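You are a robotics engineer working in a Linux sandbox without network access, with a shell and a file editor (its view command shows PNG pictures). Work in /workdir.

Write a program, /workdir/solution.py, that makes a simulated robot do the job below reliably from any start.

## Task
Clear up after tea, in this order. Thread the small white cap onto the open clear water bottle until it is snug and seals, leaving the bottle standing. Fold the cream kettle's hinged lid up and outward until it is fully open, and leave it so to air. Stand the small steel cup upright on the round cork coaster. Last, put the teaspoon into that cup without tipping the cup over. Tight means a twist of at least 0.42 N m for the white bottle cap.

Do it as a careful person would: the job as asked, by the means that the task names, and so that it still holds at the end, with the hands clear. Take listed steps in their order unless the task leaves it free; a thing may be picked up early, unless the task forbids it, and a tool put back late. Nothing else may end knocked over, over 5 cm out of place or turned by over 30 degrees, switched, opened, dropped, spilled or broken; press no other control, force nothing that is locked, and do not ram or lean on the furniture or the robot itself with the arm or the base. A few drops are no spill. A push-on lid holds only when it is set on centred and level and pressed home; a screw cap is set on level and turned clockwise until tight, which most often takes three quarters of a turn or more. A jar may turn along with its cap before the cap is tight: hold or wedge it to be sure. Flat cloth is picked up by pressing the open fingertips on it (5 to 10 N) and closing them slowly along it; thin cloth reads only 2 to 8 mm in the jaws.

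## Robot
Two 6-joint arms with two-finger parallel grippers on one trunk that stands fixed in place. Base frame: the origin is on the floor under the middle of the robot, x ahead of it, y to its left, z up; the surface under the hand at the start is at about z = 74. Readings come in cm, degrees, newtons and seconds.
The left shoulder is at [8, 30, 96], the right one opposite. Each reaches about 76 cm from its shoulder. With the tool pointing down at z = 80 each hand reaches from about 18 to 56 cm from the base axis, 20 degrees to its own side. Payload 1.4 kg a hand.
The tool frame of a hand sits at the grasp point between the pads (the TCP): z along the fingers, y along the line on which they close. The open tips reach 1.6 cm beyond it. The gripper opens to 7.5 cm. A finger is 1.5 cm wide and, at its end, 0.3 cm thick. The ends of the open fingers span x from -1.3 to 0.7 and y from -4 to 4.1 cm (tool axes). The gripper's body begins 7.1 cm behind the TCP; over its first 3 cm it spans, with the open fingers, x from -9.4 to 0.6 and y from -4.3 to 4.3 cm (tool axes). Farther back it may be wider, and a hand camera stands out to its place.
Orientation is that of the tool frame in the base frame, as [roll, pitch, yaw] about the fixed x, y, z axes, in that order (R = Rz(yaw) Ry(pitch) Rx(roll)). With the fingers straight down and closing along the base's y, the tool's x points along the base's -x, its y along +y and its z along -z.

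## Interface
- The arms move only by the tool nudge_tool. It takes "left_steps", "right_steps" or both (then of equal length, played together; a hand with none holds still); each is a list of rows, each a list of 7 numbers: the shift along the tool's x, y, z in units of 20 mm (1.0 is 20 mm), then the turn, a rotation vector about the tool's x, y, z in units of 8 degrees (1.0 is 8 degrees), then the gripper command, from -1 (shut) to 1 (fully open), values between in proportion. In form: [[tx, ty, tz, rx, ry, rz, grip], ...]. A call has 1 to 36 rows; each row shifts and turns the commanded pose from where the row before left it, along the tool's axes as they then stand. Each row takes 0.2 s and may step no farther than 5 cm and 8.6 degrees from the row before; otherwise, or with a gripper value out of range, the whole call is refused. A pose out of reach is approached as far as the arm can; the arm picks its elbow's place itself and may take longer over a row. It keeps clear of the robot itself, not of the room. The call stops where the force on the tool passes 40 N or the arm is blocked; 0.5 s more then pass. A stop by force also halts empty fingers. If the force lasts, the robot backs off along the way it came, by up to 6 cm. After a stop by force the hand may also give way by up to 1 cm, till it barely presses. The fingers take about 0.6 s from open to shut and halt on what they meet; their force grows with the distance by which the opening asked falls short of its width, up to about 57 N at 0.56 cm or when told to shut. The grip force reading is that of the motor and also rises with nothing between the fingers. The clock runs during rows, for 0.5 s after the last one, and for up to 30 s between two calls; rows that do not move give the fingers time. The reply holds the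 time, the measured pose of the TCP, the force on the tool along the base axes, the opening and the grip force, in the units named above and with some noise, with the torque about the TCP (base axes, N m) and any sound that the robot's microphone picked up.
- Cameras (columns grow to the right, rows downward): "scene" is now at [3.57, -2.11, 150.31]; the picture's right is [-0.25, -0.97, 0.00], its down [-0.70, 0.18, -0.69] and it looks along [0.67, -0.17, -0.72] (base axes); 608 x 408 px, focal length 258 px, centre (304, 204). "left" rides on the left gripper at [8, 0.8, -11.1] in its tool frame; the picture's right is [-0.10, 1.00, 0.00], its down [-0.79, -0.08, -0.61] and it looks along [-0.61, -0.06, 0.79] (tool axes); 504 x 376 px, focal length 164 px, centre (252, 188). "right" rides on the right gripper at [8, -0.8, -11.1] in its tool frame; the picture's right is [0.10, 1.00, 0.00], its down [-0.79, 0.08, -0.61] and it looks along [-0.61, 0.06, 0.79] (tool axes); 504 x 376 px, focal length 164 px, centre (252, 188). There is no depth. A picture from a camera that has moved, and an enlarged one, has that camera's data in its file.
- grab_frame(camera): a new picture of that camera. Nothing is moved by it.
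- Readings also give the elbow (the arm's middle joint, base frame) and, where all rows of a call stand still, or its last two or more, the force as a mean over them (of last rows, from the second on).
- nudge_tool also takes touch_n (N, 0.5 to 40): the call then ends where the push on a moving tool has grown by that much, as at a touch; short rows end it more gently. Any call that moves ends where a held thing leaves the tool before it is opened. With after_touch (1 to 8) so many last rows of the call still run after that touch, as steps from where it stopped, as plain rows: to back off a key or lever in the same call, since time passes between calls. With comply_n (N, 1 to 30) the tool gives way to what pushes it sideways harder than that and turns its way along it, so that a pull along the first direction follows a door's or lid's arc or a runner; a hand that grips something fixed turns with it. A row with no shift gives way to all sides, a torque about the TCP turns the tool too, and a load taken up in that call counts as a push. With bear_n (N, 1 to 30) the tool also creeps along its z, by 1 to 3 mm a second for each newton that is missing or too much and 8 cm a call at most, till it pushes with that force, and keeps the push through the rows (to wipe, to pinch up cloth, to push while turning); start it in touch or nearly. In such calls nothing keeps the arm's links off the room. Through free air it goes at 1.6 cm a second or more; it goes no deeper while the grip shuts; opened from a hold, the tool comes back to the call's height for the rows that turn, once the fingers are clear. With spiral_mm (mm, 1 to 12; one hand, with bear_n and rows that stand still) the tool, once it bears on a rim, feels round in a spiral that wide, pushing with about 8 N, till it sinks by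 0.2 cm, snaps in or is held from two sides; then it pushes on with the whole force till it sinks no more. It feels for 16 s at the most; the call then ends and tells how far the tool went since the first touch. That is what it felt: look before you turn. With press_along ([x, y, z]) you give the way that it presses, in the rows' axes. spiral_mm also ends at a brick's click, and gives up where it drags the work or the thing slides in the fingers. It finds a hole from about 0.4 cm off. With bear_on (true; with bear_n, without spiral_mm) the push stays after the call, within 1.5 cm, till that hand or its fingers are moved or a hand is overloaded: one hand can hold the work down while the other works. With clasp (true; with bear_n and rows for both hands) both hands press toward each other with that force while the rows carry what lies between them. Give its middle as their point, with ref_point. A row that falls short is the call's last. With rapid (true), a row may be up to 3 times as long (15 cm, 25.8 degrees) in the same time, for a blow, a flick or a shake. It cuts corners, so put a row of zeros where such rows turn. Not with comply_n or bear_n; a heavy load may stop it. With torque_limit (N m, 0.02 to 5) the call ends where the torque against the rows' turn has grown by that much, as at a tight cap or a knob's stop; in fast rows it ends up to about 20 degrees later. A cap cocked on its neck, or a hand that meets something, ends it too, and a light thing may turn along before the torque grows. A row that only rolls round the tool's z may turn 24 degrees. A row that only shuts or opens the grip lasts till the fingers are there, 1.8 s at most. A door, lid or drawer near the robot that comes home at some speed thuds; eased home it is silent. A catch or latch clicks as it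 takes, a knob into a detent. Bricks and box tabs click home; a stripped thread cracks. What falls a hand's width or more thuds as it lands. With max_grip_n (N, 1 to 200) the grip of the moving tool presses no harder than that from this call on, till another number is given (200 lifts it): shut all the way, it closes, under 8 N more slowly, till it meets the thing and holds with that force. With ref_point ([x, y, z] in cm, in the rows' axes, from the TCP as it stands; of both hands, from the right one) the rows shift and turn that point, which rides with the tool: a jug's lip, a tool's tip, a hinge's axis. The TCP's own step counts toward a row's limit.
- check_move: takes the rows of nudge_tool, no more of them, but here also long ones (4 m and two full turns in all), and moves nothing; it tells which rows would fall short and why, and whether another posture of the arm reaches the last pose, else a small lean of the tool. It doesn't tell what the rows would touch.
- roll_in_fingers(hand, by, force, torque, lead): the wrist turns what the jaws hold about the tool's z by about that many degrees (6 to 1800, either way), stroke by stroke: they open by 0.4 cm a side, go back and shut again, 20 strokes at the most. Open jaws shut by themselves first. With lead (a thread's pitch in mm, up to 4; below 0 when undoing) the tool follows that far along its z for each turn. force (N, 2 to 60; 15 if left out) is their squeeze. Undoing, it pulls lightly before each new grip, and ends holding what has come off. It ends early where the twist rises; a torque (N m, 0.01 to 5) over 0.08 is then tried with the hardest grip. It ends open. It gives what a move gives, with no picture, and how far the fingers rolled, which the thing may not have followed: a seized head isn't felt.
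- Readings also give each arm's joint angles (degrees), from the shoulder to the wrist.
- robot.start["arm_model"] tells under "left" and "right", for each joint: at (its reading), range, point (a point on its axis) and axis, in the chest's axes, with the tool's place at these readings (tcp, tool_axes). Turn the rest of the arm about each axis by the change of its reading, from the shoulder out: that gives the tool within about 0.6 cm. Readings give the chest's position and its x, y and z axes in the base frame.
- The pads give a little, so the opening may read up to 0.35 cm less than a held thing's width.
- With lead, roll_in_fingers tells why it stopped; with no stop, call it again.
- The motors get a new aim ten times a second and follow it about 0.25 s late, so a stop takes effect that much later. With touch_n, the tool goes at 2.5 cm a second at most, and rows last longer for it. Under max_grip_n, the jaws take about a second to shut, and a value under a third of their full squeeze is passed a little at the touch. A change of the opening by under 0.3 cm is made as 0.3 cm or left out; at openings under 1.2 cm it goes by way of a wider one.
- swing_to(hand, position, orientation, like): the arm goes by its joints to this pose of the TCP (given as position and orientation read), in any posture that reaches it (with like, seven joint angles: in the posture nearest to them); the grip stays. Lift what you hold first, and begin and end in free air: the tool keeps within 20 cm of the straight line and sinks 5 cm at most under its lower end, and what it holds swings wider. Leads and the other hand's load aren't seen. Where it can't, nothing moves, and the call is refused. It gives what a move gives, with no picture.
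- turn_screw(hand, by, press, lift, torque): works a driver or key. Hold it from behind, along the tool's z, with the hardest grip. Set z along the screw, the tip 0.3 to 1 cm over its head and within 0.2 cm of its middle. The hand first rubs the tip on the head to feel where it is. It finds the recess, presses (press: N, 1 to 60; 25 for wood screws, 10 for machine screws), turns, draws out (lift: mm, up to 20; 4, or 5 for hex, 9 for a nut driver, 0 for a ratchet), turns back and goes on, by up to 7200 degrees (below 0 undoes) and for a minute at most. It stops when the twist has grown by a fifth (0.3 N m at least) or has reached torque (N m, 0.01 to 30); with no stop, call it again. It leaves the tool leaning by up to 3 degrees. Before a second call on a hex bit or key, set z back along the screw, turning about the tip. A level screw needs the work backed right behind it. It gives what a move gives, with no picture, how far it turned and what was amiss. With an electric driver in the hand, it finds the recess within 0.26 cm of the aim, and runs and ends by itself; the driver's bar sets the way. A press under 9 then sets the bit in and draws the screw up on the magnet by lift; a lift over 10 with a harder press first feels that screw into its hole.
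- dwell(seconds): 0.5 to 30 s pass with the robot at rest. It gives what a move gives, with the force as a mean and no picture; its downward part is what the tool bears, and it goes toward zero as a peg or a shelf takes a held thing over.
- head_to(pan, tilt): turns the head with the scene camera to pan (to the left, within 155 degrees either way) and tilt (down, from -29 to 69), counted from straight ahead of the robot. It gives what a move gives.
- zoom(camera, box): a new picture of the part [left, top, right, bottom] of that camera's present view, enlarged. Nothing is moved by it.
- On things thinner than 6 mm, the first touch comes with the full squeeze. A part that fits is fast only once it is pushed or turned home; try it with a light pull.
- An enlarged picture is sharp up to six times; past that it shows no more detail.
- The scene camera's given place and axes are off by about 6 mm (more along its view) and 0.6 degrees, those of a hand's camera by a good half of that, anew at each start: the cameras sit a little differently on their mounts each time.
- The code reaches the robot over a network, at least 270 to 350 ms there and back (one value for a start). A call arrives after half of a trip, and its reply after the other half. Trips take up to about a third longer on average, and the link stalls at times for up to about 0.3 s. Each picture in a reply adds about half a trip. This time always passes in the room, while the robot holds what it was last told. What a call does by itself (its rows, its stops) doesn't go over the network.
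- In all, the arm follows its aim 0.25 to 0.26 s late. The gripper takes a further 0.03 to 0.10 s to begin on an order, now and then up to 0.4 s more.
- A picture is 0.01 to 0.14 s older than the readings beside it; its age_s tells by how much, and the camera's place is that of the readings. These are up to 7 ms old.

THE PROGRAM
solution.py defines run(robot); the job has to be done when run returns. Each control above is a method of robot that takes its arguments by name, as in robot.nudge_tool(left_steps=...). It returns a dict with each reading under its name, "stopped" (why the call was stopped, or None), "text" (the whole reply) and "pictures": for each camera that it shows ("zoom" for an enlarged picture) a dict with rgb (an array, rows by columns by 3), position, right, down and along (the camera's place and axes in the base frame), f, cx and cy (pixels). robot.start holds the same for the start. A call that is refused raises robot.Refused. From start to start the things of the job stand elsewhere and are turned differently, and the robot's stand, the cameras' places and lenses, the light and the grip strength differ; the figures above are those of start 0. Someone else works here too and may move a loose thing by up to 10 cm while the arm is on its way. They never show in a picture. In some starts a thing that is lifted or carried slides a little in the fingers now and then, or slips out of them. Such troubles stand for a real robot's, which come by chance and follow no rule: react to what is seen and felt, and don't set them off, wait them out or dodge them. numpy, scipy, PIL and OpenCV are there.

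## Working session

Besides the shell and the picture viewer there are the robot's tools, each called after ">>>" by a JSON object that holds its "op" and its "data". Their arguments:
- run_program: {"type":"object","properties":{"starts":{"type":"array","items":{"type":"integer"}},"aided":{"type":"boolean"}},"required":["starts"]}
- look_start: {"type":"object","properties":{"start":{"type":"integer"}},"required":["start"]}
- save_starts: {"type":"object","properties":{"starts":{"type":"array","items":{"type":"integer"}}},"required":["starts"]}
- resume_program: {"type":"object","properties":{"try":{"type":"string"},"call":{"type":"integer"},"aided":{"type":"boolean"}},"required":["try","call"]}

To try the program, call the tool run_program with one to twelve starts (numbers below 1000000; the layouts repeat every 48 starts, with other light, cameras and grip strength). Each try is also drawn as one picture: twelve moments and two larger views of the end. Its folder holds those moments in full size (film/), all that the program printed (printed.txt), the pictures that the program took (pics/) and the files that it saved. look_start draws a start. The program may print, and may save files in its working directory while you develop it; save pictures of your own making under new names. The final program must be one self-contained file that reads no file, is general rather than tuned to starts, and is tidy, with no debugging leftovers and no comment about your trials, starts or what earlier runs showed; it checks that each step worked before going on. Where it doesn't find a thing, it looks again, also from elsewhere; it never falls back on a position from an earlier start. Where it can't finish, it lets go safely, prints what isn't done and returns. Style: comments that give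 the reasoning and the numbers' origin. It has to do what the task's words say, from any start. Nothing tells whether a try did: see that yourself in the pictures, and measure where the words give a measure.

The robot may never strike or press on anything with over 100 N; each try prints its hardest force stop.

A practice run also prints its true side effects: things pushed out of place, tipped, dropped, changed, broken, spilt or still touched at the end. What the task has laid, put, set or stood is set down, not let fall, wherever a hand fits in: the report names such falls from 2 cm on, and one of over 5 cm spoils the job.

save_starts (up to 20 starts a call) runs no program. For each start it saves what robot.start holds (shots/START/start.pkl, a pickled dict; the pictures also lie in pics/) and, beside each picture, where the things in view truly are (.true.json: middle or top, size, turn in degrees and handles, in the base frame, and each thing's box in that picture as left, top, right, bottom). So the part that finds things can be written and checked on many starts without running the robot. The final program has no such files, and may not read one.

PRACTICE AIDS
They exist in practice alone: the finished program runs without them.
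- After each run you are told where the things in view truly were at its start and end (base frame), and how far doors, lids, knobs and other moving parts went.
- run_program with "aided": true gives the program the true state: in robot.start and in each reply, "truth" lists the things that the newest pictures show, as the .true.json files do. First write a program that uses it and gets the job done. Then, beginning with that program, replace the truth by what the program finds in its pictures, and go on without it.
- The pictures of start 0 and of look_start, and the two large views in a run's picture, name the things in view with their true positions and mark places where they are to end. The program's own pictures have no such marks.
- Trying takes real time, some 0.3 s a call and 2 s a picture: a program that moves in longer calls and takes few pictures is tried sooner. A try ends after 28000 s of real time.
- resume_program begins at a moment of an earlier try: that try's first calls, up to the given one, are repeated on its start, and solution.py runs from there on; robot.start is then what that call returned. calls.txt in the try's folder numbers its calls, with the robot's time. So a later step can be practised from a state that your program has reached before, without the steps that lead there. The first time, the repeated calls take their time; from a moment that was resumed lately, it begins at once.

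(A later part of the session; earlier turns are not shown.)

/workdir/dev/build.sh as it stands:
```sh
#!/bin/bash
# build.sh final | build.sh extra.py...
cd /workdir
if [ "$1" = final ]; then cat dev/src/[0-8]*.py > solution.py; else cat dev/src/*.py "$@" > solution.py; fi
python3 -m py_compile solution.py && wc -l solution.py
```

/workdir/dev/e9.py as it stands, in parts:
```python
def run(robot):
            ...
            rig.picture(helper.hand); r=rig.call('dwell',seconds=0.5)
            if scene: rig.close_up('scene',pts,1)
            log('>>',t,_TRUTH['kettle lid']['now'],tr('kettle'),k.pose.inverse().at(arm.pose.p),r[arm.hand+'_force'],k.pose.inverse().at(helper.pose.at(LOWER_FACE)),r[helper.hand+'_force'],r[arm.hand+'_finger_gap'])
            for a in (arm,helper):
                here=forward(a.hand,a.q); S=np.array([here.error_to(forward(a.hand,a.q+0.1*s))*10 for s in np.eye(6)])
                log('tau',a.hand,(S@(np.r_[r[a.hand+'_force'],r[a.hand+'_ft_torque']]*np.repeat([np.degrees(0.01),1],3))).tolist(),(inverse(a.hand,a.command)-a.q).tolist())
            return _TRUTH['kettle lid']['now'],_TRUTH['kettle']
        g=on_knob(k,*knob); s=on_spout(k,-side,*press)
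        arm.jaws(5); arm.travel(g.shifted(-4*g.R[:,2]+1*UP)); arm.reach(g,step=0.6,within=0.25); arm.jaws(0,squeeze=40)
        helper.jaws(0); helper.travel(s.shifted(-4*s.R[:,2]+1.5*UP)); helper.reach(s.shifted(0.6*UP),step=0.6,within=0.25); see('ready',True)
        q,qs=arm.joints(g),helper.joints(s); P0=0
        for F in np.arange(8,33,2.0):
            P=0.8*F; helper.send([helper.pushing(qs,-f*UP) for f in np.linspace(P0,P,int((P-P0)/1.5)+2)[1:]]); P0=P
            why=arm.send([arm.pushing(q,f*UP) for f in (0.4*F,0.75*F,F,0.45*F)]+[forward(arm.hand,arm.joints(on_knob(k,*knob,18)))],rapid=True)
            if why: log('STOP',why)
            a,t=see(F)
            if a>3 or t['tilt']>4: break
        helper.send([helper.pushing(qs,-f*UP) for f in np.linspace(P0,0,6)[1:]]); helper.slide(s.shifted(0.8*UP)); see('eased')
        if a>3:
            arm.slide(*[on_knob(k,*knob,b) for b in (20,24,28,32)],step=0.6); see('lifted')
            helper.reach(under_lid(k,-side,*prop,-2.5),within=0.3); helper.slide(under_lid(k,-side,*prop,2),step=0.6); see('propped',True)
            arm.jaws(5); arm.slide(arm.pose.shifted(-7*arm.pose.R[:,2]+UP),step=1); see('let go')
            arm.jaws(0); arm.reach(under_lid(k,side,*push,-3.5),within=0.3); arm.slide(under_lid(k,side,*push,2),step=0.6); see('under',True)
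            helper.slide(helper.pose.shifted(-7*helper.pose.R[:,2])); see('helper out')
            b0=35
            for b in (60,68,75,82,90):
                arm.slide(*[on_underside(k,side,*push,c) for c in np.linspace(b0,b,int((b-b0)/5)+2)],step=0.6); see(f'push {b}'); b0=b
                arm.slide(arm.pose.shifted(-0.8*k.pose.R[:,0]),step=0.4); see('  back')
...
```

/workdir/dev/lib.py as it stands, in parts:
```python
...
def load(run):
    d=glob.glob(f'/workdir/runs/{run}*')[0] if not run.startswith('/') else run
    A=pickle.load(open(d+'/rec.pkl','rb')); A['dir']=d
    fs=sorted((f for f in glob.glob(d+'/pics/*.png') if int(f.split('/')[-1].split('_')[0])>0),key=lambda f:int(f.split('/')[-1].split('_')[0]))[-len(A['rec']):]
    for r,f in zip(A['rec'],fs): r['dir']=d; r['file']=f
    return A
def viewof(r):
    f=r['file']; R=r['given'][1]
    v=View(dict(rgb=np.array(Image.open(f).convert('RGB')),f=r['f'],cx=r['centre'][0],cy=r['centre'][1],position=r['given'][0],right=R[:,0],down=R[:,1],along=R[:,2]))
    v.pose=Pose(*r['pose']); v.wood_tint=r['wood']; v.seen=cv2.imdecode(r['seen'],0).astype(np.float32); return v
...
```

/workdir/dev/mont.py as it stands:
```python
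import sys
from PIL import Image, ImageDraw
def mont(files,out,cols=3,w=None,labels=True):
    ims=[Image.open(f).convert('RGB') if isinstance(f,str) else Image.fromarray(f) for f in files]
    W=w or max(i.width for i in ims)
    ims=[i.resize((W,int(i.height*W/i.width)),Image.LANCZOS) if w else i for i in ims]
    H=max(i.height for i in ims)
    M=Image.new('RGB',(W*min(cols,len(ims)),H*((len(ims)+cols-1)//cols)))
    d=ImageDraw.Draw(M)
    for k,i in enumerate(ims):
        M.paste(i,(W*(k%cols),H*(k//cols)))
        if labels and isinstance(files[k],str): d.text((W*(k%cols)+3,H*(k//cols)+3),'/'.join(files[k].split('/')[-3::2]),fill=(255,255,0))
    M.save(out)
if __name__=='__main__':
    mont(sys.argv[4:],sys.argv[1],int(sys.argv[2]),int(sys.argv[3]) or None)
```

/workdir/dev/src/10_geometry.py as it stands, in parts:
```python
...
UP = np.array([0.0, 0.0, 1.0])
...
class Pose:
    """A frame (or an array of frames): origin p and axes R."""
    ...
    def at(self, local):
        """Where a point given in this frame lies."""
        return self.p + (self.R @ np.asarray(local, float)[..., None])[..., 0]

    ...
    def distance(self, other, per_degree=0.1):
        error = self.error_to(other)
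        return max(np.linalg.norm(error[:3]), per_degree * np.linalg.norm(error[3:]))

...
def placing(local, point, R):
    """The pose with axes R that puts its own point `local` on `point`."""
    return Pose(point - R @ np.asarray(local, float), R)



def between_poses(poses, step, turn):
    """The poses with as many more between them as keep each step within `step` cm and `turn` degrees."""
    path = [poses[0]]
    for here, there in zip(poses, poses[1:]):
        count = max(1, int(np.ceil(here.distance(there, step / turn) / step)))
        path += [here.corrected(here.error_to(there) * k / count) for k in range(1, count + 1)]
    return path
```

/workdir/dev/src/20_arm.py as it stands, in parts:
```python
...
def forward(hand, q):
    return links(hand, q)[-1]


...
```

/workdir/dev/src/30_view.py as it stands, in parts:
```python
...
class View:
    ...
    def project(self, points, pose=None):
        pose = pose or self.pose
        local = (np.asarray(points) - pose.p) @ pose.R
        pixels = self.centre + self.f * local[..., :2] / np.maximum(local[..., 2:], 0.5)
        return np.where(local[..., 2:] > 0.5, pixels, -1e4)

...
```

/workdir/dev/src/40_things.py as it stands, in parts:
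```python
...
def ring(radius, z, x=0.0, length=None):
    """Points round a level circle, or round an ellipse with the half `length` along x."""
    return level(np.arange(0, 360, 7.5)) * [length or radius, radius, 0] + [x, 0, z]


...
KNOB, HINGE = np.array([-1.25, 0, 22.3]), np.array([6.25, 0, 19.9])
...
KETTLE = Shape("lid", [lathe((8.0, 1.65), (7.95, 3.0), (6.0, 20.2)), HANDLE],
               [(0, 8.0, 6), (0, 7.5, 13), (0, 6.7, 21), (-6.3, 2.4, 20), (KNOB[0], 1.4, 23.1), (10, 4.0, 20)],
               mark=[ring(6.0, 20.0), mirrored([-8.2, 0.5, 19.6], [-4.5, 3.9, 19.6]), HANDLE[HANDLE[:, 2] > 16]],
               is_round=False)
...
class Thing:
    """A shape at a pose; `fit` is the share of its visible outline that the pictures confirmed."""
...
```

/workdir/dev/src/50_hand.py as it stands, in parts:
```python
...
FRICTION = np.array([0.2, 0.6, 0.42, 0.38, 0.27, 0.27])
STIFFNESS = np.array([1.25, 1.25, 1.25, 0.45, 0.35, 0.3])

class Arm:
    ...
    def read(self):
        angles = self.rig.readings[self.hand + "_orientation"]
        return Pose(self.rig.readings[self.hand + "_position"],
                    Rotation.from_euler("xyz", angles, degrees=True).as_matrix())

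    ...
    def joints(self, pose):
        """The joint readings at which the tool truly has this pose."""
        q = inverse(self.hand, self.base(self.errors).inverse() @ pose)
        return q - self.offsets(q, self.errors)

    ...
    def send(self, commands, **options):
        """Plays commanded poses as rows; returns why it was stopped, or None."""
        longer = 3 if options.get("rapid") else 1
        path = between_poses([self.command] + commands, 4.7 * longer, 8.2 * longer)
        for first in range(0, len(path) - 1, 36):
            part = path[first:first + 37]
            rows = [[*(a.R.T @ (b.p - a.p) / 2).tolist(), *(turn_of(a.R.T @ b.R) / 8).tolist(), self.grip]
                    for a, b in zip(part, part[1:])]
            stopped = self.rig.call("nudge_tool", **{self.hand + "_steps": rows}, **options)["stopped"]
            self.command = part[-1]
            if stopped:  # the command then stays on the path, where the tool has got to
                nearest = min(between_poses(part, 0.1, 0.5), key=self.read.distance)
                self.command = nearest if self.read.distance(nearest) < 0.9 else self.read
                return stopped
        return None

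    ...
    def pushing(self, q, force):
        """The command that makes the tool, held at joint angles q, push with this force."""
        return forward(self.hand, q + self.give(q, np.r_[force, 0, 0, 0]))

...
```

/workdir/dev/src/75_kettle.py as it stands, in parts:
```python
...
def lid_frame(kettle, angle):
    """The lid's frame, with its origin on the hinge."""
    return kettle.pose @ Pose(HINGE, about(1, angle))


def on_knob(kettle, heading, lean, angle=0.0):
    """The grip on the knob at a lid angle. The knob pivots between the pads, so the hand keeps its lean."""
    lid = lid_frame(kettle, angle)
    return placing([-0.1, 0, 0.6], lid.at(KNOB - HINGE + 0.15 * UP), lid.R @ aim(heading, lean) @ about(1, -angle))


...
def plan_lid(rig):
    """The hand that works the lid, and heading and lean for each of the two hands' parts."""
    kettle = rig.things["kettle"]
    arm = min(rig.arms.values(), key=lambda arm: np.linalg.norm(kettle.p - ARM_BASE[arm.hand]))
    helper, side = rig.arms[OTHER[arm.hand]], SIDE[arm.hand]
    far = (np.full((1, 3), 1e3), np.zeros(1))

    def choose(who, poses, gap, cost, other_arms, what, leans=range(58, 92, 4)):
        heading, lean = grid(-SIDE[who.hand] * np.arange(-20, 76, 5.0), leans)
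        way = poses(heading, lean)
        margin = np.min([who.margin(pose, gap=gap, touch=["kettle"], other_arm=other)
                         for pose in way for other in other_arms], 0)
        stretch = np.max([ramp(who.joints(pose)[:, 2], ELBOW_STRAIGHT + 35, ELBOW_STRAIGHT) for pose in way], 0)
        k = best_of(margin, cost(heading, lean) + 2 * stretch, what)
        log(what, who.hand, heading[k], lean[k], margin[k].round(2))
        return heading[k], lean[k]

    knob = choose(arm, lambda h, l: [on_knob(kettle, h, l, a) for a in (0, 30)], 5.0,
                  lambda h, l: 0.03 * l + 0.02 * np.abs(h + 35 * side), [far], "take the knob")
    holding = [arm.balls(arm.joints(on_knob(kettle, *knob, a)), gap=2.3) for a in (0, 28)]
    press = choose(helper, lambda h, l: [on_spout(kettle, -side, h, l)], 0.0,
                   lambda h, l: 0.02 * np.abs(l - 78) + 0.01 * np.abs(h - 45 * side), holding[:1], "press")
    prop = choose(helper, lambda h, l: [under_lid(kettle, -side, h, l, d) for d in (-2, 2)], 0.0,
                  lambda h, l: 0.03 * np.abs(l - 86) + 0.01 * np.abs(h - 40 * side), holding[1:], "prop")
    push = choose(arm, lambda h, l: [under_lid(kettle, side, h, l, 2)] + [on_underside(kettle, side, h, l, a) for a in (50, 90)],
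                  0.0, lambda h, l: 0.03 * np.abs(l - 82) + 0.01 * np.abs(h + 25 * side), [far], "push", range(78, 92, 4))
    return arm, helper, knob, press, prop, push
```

View /workdir/dev/v.png

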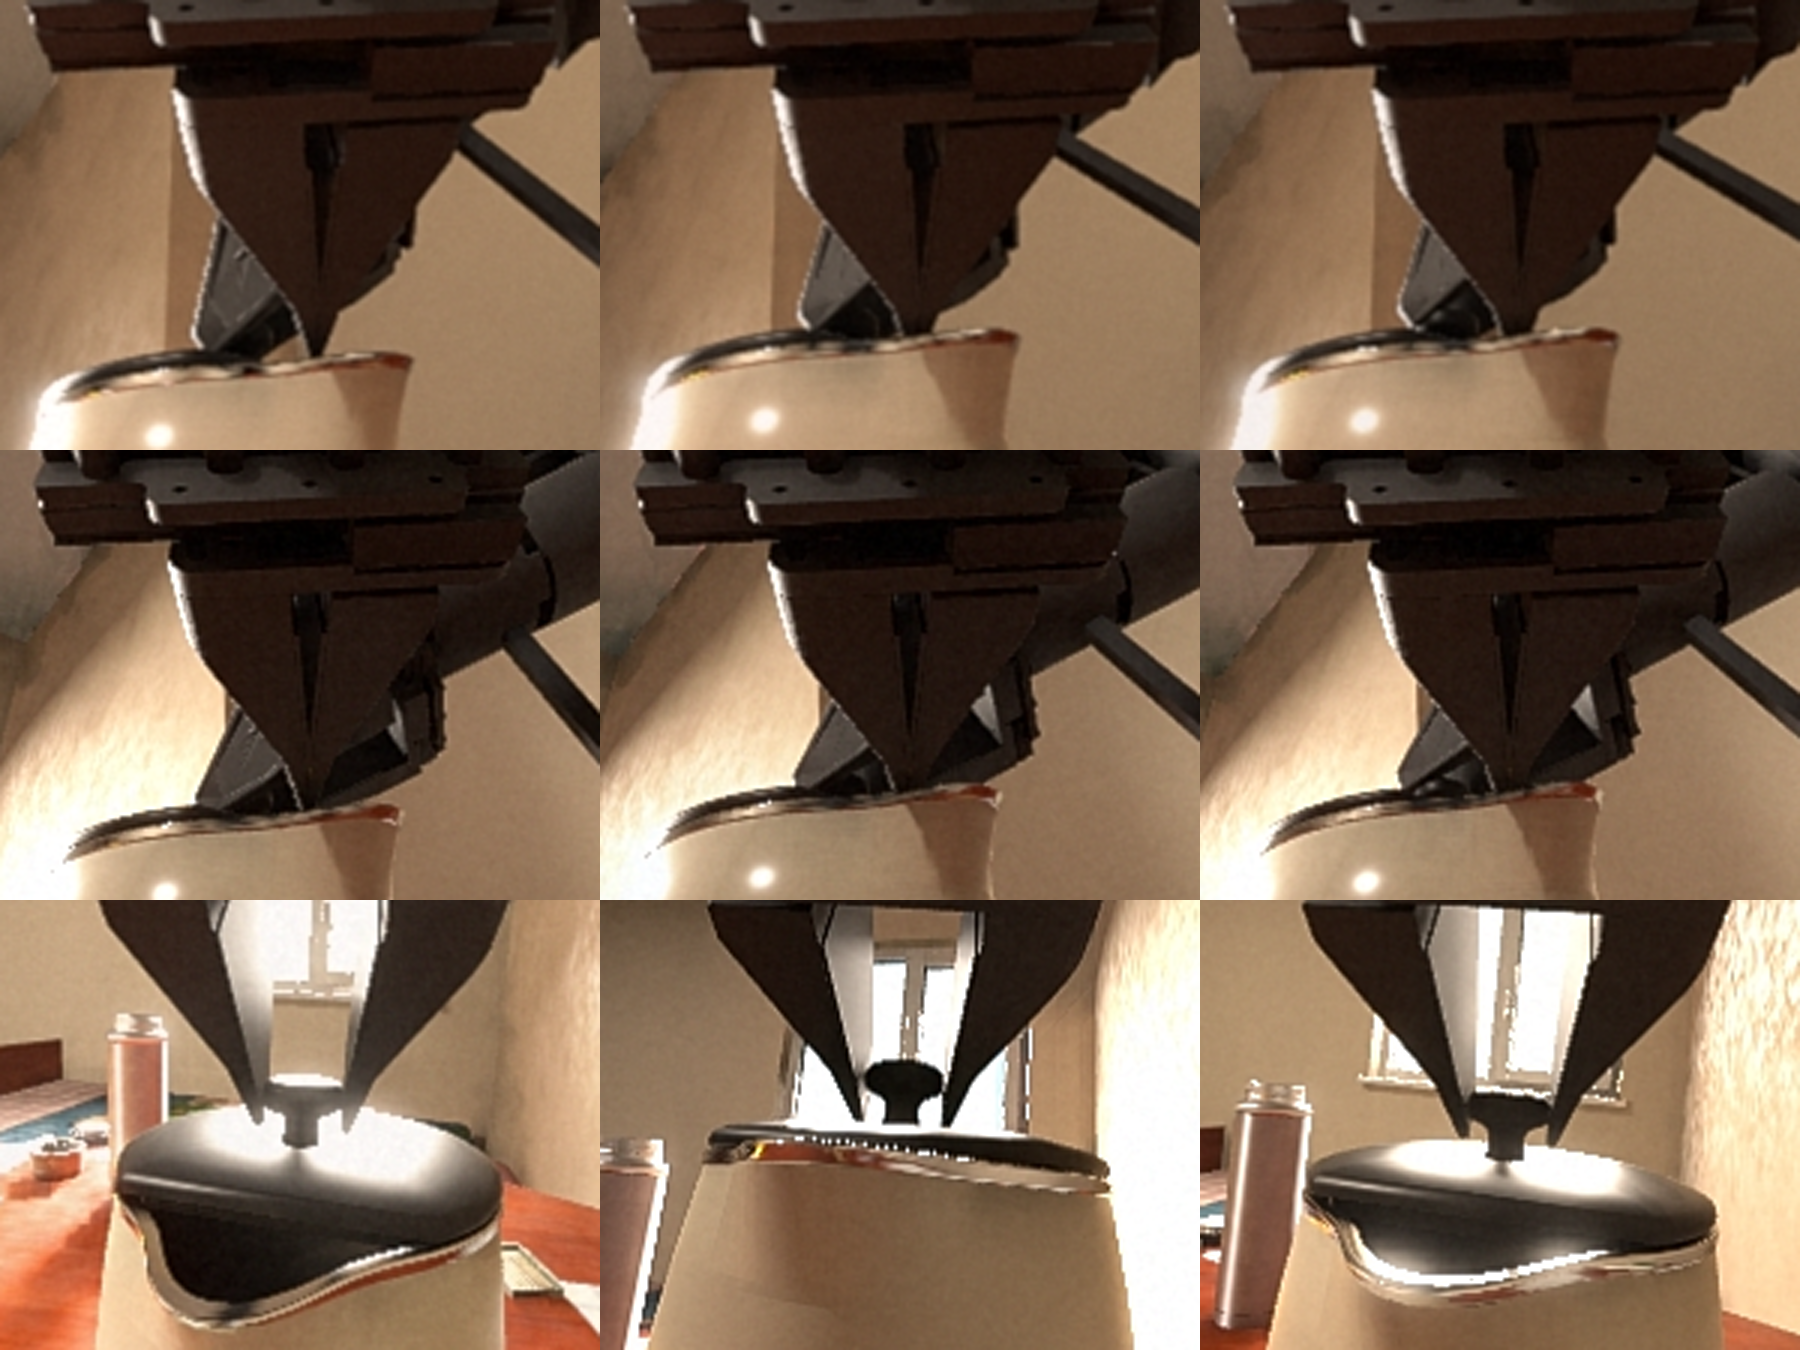

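```bash
cd /workdir
python3 - <<'E'
p='/workdir/dev/src/50_hand.py'; s=open(p).read()
s=s.replace("[1.25, 1.25, 1.25, 0.45, 0.35, 0.3]","[1.4, 1.4, 1.4, 0.18, 0.18, 0.18]")
a=s.index("            if stopped:  # the command then"); b=s.index("                return stopped")
s=s[:a]+'''            if stopped:  # both arms are then held where they are; after a touch, this one stays on its path
                for arm in self.rig.arms.values():
                    arm.command = arm.read
                nearest = min(between_poses(part, 0.1, 0.5), key=self.read.distance)
                if "the measured one" not in stopped and self.read.distance(nearest) < 0.9:
                    self.command = nearest
'''+s[b:]
open(p,'w').write(s)
p='/workdir/dev/src/75_kettle.py'; s=open(p).read()
s=s.replace("placing([-0.1, 0, 0.6], lid.at(KNOB - HINGE + 0.15 * UP),","placing([-0.5, 0, 0.3], lid.at(KNOB - HINGE + 0.1 * UP),")
s=s.replace("0.03 * l + 0.02 * np.abs(h + 35 * side)","0.03 * np.abs(l - 70) + 0.02 * np.abs(h + 25 * side)")
open(p,'w').write(s)
p='/workdir/dev/e9.py'; s=open(p).read()
s=s.replace("squeeze=40","squeeze=200")
s=s.replace("[arm.pushing(q,f*UP) for f in (0.4*F,0.75*F,F,0.45*F)]+[forward(arm.hand,arm.joints(on_knob(k,*knob,18)))]","[arm.pushing(q,f*UP) for f in np.r_[np.linspace(3,F,5)[1:],np.linspace(F,3,4)[1:]]]")
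s=s.replace("if a>3 or t['tilt']>4: break","if a>2 or t['tilt']>4 or why: break")
s=s.replace("        helper.send([helper.pushing(qs,-f*UP) for f in np.linspace(P0,0,6)[1:]]);","        if not why: helper.send([helper.pushing(qs,-f*UP) for f in np.linspace(P0,0,6)[1:]])\n       ")
s=s.replace("        if a>3:\n","        if a>3 and not why:\n").replace("(20,24,28,32)","(20,24,28)")
open(p,'w').write(s)
E
grep -n "stop" dev/src/50_hand.py | head; grep -h -o "stopped in row.*" runs/01[0-5]*/log.txt | cut -c1-200 | sed 's/[0-9]\+/N/g' | sort | uniq -c; dev/build.sh dev/e9.py
```

```text
101:        """Takes the joints through the readings `way`, a row each; returns why it was stopped, or None.
113:        """Plays commanded poses as rows; returns why it was stopped, or None."""
120:            stopped = self.rig.call("nudge_tool", **{self.hand + "_steps": rows}, **options)["stopped"]
122:            if stopped:  # both arms are then held where they are; after a touch, this one stays on its path
126:                if "the measured one" not in stopped and self.read.distance(nearest) < 0.9:
128:                return stopped
      1 stopped in row N (left hand): the force on the tool changed by as much as was asked; the commanded pose now lies on the row's line, as far along as the tool got
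      1 stopped in row N (left hand): the force on the tool passed its limit at N N (the readings are from after the stop); the commanded pose is now the measured one
      3 stopped in row N (left hand): the torque grew by the amount asked; the commanded pose is now the measured one
      1 stopped in row N (left hand): the torque grew by the amount asked; the commanded pose is now the measured one -N.N [-N.N, N.N, -N.N] [N.N, -N.N, -N.N] [N.N, N.N, N.N] [-N.N, -N.N,
      1 stopped in row N (left hand): the torque grew by the amount asked; the commanded pose is now the measured one -N.N [-N.N, N.N, N.N] [N.N, -N.N, N.N] [-N.N, N.N, N.N] [-N.N, N.N, -N.
      1 stopped in row N (left hand): the torque grew by the amount asked; the commanded pose is now the measured one -N.N [N.N, -N.N, N.N] [-N.N, N.N, -N.N] [N.N, N.N, -N.N] [-N.N, -N.N, 
1221 solution.py
```

>>> {"op": "run_program", "data": {"starts": [28,18], "aided": true}}

```text
start 28: the program ran to its end; ended at 231 s after 145 calls; force stops 0; side effects: none; picture: runs/022_start28/film.png
truly, at the start (base frame, cm): water bottle middle [28.4, 14.1, 82.9], turned 12.0 degrees; kettle lid middle [58.2, -4.9, 93.9], turned to -0.0 degrees (shut 0.0, open 82.0); steel cup middle [42.3, -27.9, 76.6], turned -90.0 degrees; coaster middle [41.5, -6.5, 74.3], turned 151.0 degrees; teaspoon middle [28.4, -1.0, 74.7], turned -113.0 degrees; white bottle cap middle [47.9, 21.0, 74.8], turned -180.0 degrees; kettle switch middle [63.4, -14.7, 76.2], turned to -0.0 degrees (shut 0.0, open 14.0); battery middle [60.5, -51.0, 74.5], turned 90.0 degrees; kettle middle [61.0, -5.0, 83.8], turned 0.0 degrees; battery middle [63.0, -51.0, 74.5], turned -100.0 degrees; used battery box middle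 [58.0, -60.5, 76.2], turned -180.0 degrees; wipe pack lid middle [74.5, 41.5, 79.0], turned to -0.0 degrees (shut 0.0, open 150.0); wet wipe pack middle [74.5, 41.5, 76.6], turned 112.0 degrees; drying cloth middle [77.9, -37.2, 74.1], its own corners [[88.5, -21.3, 74.2], [62.9, -26.3, 74.5], [67.7, -52.2, 74.1], [93.2, -47.1, 74.3]], 100% lying open
truly, at the end (base frame, cm): water bottle middle [28.4, 14.1, 82.9], turned 12.0 degrees; kettle lid middle [63.2, -5.0, 99.6], turned to 81.9 degrees (shut 0.0, open 82.0); steel cup middle [42.3, -27.9, 76.6], turned -90.0 degrees; coaster middle [41.5, -6.5, 74.3], turned 151.0 degrees; teaspoon middle [28.4, -1.0, 74.7], turned -113.0 degrees; white bottle cap middle [47.9, 21.0, 74.8], turned -180.0 degrees; battery middle [60.5, -51.0, 74.5], turned 90.0 degrees; used battery box middle [58.0, -60.5, 76.2], turned -180.0 degrees; battery middle [63.0, -51.0, 74.5], turned -100.0 degrees
truly, parts that move: kettle lid turns from 0 (shut) to 82 (open) degrees: -0 at the start, -0 to 82 on the way, 81.9 at the end; kettle switch turns from 0 (shut) to 14 (open) degrees: -0 at the start, -0 to -0 on the way, 0 at the end; wipe pack lid turns from 0 (shut) to 150 (open) degrees: -0 at the start, -0 to -0 on the way, -0 at the end

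start 18: the program ran to its end; ended at 233 s after 152 calls; force stops 0; side effects: none; picture: runs/022_start18/film.png
truly, at the start (base frame, cm): water bottle middle [54.4, 11.1, 82.9], turned -65.0 degrees; kettle lid middle [72.6, -9.9, 93.9], turned to -0.0 degrees (shut 0.0, open 82.0); steel cup middle [57.0, -30.0, 76.6], turned -120.0 degrees; coaster middle [54.2, -13.9, 74.3], turned 81.0 degrees; teaspoon middle [37.7, -5.7, 74.7], turned 166.0 degrees; white bottle cap middle [62.3, 16.0, 74.8], turned -180.0 degrees; battery middle [60.5, -56.0, 74.5], turned 90.0 degrees; wipe pack lid middle [74.5, 36.5, 79.0], turned to -0.0 degrees (shut 0.0, open 150.0); wet wipe pack middle [74.5, 36.5, 76.6], turned 112.0 degrees; battery middle [63.0, -56.0, 74.5], turned -100.0 degrees; kettle middle [75.4, -10.0, 83.8], turned 0.0 degrees; kettle switch middle [77.8, -19.7, 76.2], turned to -0.0 degrees (shut 0.0, open 14.0); used battery box middle [58.0, -65.5, 76.2], turned -180.0 degrees; drying cloth middle [77.9, -42.2, 74.1], its own corners [[88.5, -26.3, 74.2], [62.9, -31.3, 74.5], [67.7, -57.2, 74.1], [93.2, -52.1, 74.3]], 100% lying open
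truly, at the end (base frame, cm): water bottle middle [54.4, 11.1, 82.9], turned -65.0 degrees; kettle lid middle [77.7, -10.3, 99.6], turned to 81.8 degrees (shut 0.0, open 82.0); steel cup middle [57.0, -30.0, 76.6], turned -120.0 degrees; coaster middle [54.2, -13.9, 74.3], turned 81.0 degrees; teaspoon middle [37.7, -5.7, 74.7], turned 166.0 degrees
truly, parts that move: kettle lid turns from 0 (shut) to 82 (open) degrees: -0 at the start, -0 to 82 on the way, 81.8 at the end; wipe pack lid turns from 0 (shut) to 150 (open) degrees: -0 at the start, -0 to -0 on the way, -0 at the end; kettle switch turns from 0 (shut) to 14 (open) degrees: -0 at the start, -0 to -0 on the way, 0 at the end; flat remote power key slides from 0 (shut) to 1 (open) mm: -0 at the start, -0 to -0 on the way, -0 at the end
```

```bash
cd /workdir; for s in 28 18; do grep -E "^(>>|take|p|kettle|STOP)" runs/022_start$s/log.txt | cut -c1-170; grep -iE "click|sound|thud|short" runs/022_start$s/log.txt | cut -c1-350; done
```

```text
kettle [57.86 -5.1  74.  ] -0.6253035588028067 0.0
take the knob right 25.0 70.0 3.3
press left -55.0 82.0 0.89
prop left -40.0 86.0 2.46
push right 30.0 82.0 2.27
>> ready 0.0 kettle:[61.0, -5.0, 83.8] y0.0 t0 [-1.57 -0.38 22.05] [-4.7, -2.1, 0.5] [-6.79  1.72 20.15] [-2.7, 2.1, 1.5] 2.25
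>> 8.0 0.0 kettle:[61.0, -5.0, 83.8] y0.0 t0 [-1.57 -0.28 22.19] [-2.4, -1.7, -2.0] [-6.82  1.72 19.5 ] [-1.2, 1.2, 7.5] 2.25
>> 10.0 0.0 kettle:[61.0, -5.0, 83.8] y0.0 t0 [-1.58 -0.31 22.21] [-2.7, -0.8, -2.9] [-6.76  1.74 19.42] [0.1, -0.1, 7.6] 2.25
>> 12.0 0.0 kettle:[61.0, -5.0, 83.8] y0.0 t0 [-1.55 -0.37 22.23] [-0.1, -0.5, -1.6] [-6.83  1.77 19.28] [2.2, -1.0, 9.8] 2.25
>> 14.0 0.0 kettle:[61.0, -5.0, 83.8] y0.0 t0 [-1.55 -0.29 22.2 ] [-3.8, -2.3, -3.4] [-6.87  1.73 19.15] [1.4, -0.2, 9.5] 2.25
>> 16.0 0.0 kettle:[61.0, -5.0, 83.8] y0.0 t0 [-1.55 -0.31 22.2 ] [1.5, 0.2, -1.5] [-6.93  1.67 19.1 ] [2.1, -0.2, 11.7] 2.25
>> 18.0 0.0 kettle:[61.0, -5.0, 83.8] y0.0 t0 [-1.5  -0.42 22.21] [0.5, 0.1, -1.9] [-6.95  1.72 19.01] [1.2, -1.3, 13.8] 2.25
>> 20.0 0.0 kettle:[61.0, -5.0, 83.8] y0.0 t0 [-1.53 -0.38 22.24] [4.1, 2.2, -3.0] [-7.    1.76 18.87] [-0.3, -0.1, 15.1] 2.25
>> 22.0 28.6 kettle:[60.9, -5.0, 84.0] y0.0 t1 [-0.27 -0.08 25.63] [-0.1, -0.4, -1.6] [-7.17  1.7  18.65] [1.9, -0.6, 15.6] 2.22
>> eased 26.8 kettle:[60.9, -5.2, 83.9] y0.0 t1 [-0.2  -0.25 25.42] [-2.9, -3.4, -2.3] [-6.85  1.67 19.95] [0.2, 0.2, -2.8] 2.22
>> lifted 34.0 kettle:[61.0, -5.1, 83.8] y0.0 t0 [ 0.85 -0.34 25.82] [-2.8, -1.4, -0.7] [-6.84  1.65 20.  ] [0.5, -0.7, -2.2] 2.24
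>> propped 34.3 kettle:[61.0, -5.1, 83.8] y0.0 t0 [ 0.87 -0.33 25.85] [-3.0, -0.3, -0.4] [-3.17  2.22 20.77] [-3.4, 2.0, 1.4] 2.24
>> let go 28.8 kettle:[61.0, -5.1, 83.8] y0.0 t0 [-5.15 -3.19 28.76] [3.4, 2.8, 0.2] [-3.18  2.16 20.77] [-2.9, 3.0, 0.9] 5.04
>> under 28.7 kettle:[61.0, -5.1, 83.8] y0.0 t0 [-3.38 -2.35 21.4 ] [-3.2, -2.3, 1.1] [-3.17  2.13 20.77] [-3.1, 1.7, 1.8] 0.0
>> helper out 28.0 kettle:[61.0, -5.1, 83.8] y0.0 t0 [-3.37 -2.33 21.41] [-2.7, -0.4, 0.4] [-8.38  6.73 21.01] [3.6, -3.2, -1.0] 0.0
>> push 60 66.0 kettle:[61.0, -5.1, 83.8] y0.0 t0 [ 1.   -2.37 25.13] [-3.1, -0.9, -1.0] [-8.38  6.76 21.01] [2.2, -3.3, -1.3] 0.0
>>   back 59.3 kettle:[61.0, -5.1, 83.8] y0.0 t0 [ 0.21 -2.31 24.9 ] [3.7, 0.3, -1.2] [-8.39  6.77 21.04] [2.3, -2.3, -0.8] 0.0
>> push 68 75.4 kettle:[61.0, -5.1, 83.8] y0.0 t0 [ 1.89 -2.36 25.78] [-4.9, -1.6, -0.5] [-8.39  6.78 21.05] [2.2, -2.3, -1.3] 0.0
>>   back 75.9 kettle:[61.0, -5.1, 83.8] y0.0 t0 [ 1.18 -2.32 25.73] [4.7, 1.3, -2.1] [-8.4   6.79 21.04] [3.8, -1.7, -1.9] 0.0
>> push 75 82.0 kettle:[61.0, -5.1, 83.8] y0.0 t0 [ 2.62 -2.46 26.03] [-4.0, -1.2, 1.0] [-8.4   6.79 21.05] [1.5, -1.9, -1.8] 0.0
>>   back 82.0 kettle:[61.0, -5.1, 83.8] y0.0 t0 [ 1.9  -2.42 25.87] [4.2, 1.7, -0.8] [-8.4   6.8  21.05] [2.0, -1.6, -1.9] 0.0
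>> push 82 82.0 kettle:[61.2, -5.0, 83.9] y0.0 t1 [ 3.26 -2.25 26.33] [-7.2, -1.7, 0.1] [-8.41  6.81 21.06] [2.4, -1.3, -2.1] 0.0
>>   back 81.8 kettle:[61.0, -5.1, 83.8] y1.0 t0 [ 2.41 -2.11 26.16] [3.7, 1.5, 0.2] [-8.41  6.81 21.07] [2.3, -0.8, -1.7] 0.0
>> push 90 82.0 kettle:[61.5, -5.0, 84.0] y1.0 t3 [ 4.13 -2.   26.35] [-7.6, -1.2, 0.1] [-8.41  6.82 21.08] [3.0, -1.6, -2.0] 0.0
>>   back 82.0 kettle:[61.2, -5.1, 83.9] y1.0 t1 [ 3.08 -1.82 26.26] [2.5, 0.8, 0.8] [-8.42  6.83 21.08] [1.8, -2.2, -1.5] 0.0
>> end 81.9 kettle:[61.0, -5.1, 83.8] y1.0 t0 [-30.71 -33.12  23.25] [-0.3, 0.4, -1.7] [-31.97  42.57  22.53] [0.2, -0.4, -1.9] 0.0
kettle [72.54 -9.04 74.  ] 0.5831494989538851 0.0
take the knob right 25.0 74.0 2.87
press left -50.0 86.0 0.71
prop left -40.0 86.0 2.06
push right 30.0 86.0 1.76
>> ready 0.0 kettle:[75.4, -10.0, 83.8] y0.0 t0 [-1.62 -0.01 22.26] [-4.4, -1.9, 0.8] [-6.81  1.75 20.25] [-3.1, 1.6, -1.5] 2.26
>> 8.0 0.0 kettle:[75.4, -10.0, 83.8] y0.0 t0 [-1.55 -0.14 22.38] [5.0, 1.1, -1.3] [-6.84  1.83 19.34] [-3.2, 1.3, 6.5] 2.26
>> 10.0 0.0 kettle:[75.4, -10.0, 83.8] y0.0 t0 [-1.52 -0.23 22.38] [0.9, 1.7, -3.3] [-6.9   1.76 19.22] [-1.6, 0.6, 9.5] 2.26
>> 12.0 0.0 kettle:[75.4, -10.0, 83.8] y0.0 t0 [-1.5  -0.14 22.4 ] [-5.3, -1.2, -3.7] [-6.94  1.73 19.1 ] [1.3, -0.4, 9.1] 2.26
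>> 14.0 0.0 kettle:[75.4, -10.0, 83.8] y0.0 t0 [-1.54 -0.15 22.41] [10.5, 3.2, -2.5] [-7.05  1.65 18.9 ] [-1.5, 0.8, 10.6] 2.26
>> 16.0 0.0 kettle:[75.4, -10.0, 83.8] y0.0 t0 [-1.51 -0.15 22.38] [0.6, 0.2, -2.5] [-7.12  1.58 18.81] [1.8, 0.3, 11.6] 2.26
>> 18.0 0.0 kettle:[75.4, -10.0, 83.8] y0.0 t0 [-1.55 -0.13 22.39] [4.6, 0.3, -3.5] [-7.12  1.61 18.69] [2.2, -1.5, 13.8] 2.26
>> 20.0 0.0 kettle:[75.4, -10.0, 83.8] y0.0 t0 [-1.53 -0.22 22.41] [1.3, 0.2, -1.7] [-7.14  1.6  18.56] [-1.0, 0.0, 15.8] 2.26
>> 22.0 28.9 kettle:[75.2, -10.5, 84.2] y-2.0 t2 [-0.42 -0.62 26.23] [7.1, 1.6, 0.3] [-7.51  1.44 18.37] [-2.9, 2.3, 17.1] 2.21
>> eased 28.1 kettle:[75.3, -10.6, 84.1] y-2.0 t2 [-0.4  -0.65 26.17] [7.3, 1.4, 0.2] [-6.76  1.88 20.04] [-2.0, 0.4, -1.3] 2.21
>> lifted 34.5 kettle:[75.4, -10.3, 83.8] y-1.0 t0 [ 1.   -0.53 26.47] [0.7, 0.7, 1.4] [-6.74  1.86 20.1 ] [-1.5, 0.9, -2.1] 2.24
>> propped 34.6 kettle:[75.4, -10.3, 83.8] y-1.0 t0 [ 1.01 -0.53 26.48] [0.3, 1.1, 0.8] [-3.17  2.16 21.51] [-5.8, 3.8, 0.8] 2.24
>> let go 29.5 kettle:[75.4, -10.3, 83.8] y-1.0 t0 [-5.54 -3.29 28.29] [5.9, 1.8, 1.3] [-3.22  2.12 21.42] [-5.6, 3.2, 0.7] 5.02
>> under 29.4 kettle:[75.4, -10.3, 83.8] y-1.0 t0 [-3.35 -2.49 21.54] [-5.5, -1.9, 0.6] [-3.22  2.1  21.41] [-6.8, 3.7, 0.2] 0.0
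>> helper out 26.7 kettle:[75.4, -10.3, 83.8] y-1.0 t0 [-3.35 -2.45 21.56] [-5.1, -1.6, 0.7] [-8.44  6.71 21.71] [5.0, -2.9, -0.7] 0.0
>> push 60 65.5 kettle:[75.4, -10.3, 83.8] y-1.0 t0 [ 1.05 -2.36 25.23] [-8.1, -1.2, -0.7] [-8.45  6.73 21.73] [4.7, -2.7, -1.7] 0.0
>>   back 55.5 kettle:[75.4, -10.3, 83.8] y-1.0 t0 [ 0.19 -2.28 24.42] [7.3, 1.7, -1.2] [-8.45  6.75 21.74] [5.5, -2.6, -1.7] 0.0
>> push 68 75.5 kettle:[75.4, -10.3, 83.8] y-1.0 t0 [ 1.98 -2.28 25.94] [-8.0, -1.4, -0.2] [-8.45  6.76 21.75] [4.7, -3.3, -1.1] 0.0
>>   back 75.8 kettle:[75.4, -10.3, 83.8] y-1.0 t0 [ 1.17 -2.1  25.55] [7.1, 1.6, -0.3] [-8.43  6.78 21.79] [4.0, -2.8, -0.9] 0.0
>> push 75 82.0 kettle:[75.4, -10.3, 83.8] y-1.0 t0 [ 2.77 -2.36 26.06] [-9.5, -1.8, 0.4] [-8.43  6.8  21.8 ] [5.0, -1.7, -1.7] 0.0
>>   back 82.0 kettle:[75.4, -10.3, 83.8] y-1.0 t0 [ 1.96 -2.23 25.67] [8.5, 1.5, 0.4] [-8.43  6.81 21.81] [4.1, -2.7, -1.3] 0.0
>> push 82 82.0 kettle:[75.7, -10.3, 83.9] y-1.0 t2 [ 3.46 -2.28 26.73] [-11.3, -2.2, -0.5] [-8.43  6.82 21.83] [4.0, -2.6, -0.4] 0.0
>>   back 81.9 kettle:[75.5, -10.4, 83.8] y-1.0 t0 [ 2.55 -2.13 26.6 ] [6.2, 1.8, -0.9] [-8.44  6.82 21.84] [3.1, -1.8, -0.6] 0.0
>> push 90 82.0 kettle:[76.2, -10.2, 84.1] y0.0 t4 [ 4.44 -2.52 26.8 ] [-10.6, -2.3, 0.1] [-8.44  6.83 21.86] [2.8, -2.4, -0.7] 0.0
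>>   back 82.0 kettle:[75.8, -10.3, 83.9] y0.0 t2 [ 3.5  -2.21 26.65] [7.1, 0.8, 0.7] [-8.44  6.83 21.88] [2.8, -2.5, -1.4] 0.0
>> end 81.8 kettle:[75.5, -10.4, 83.8] y0.0 t0 [-46.06 -28.39  23.03] [2.5, 0.0, 0.5] [-45.75  47.34  22.88] [3.0, 0.2, 0.8] 0.0
```

```bash
cd /workdir
python3 - <<'E'
exec(open('dev/lib.py').read())
ims=[]
for run in ('022_start28','022_start18'):
    A=load(run); R=[r for r in A['rec'] if 'see' in r['by'] and r['cam']=='scene']
    k=[r for r in A['rec'] if 'thing' in r and r['by'][1]=='look'][0]['thing']; K=Thing(KETTLE,Pose(*k))
    for r in (R[0],R[-1]):
        v=viewof(r); im=v.rgb.copy()
        if r is R[-1]:
            L=ring(6.0,0.3,-6.25); L[:,0]=np.maximum(L[:,0],-10.95)
            for a,c in ((82,(0,255,0)),(70,(0,120,255))):
                for p in v.project(lid_frame(K,a).at(L)): cv2.circle(im,(int(p[0]),int(p[1])),1,c,-1)
        ims.append(im)
mont(ims,'dev/v.png',2,700)
E
```

```text
(no output)
```

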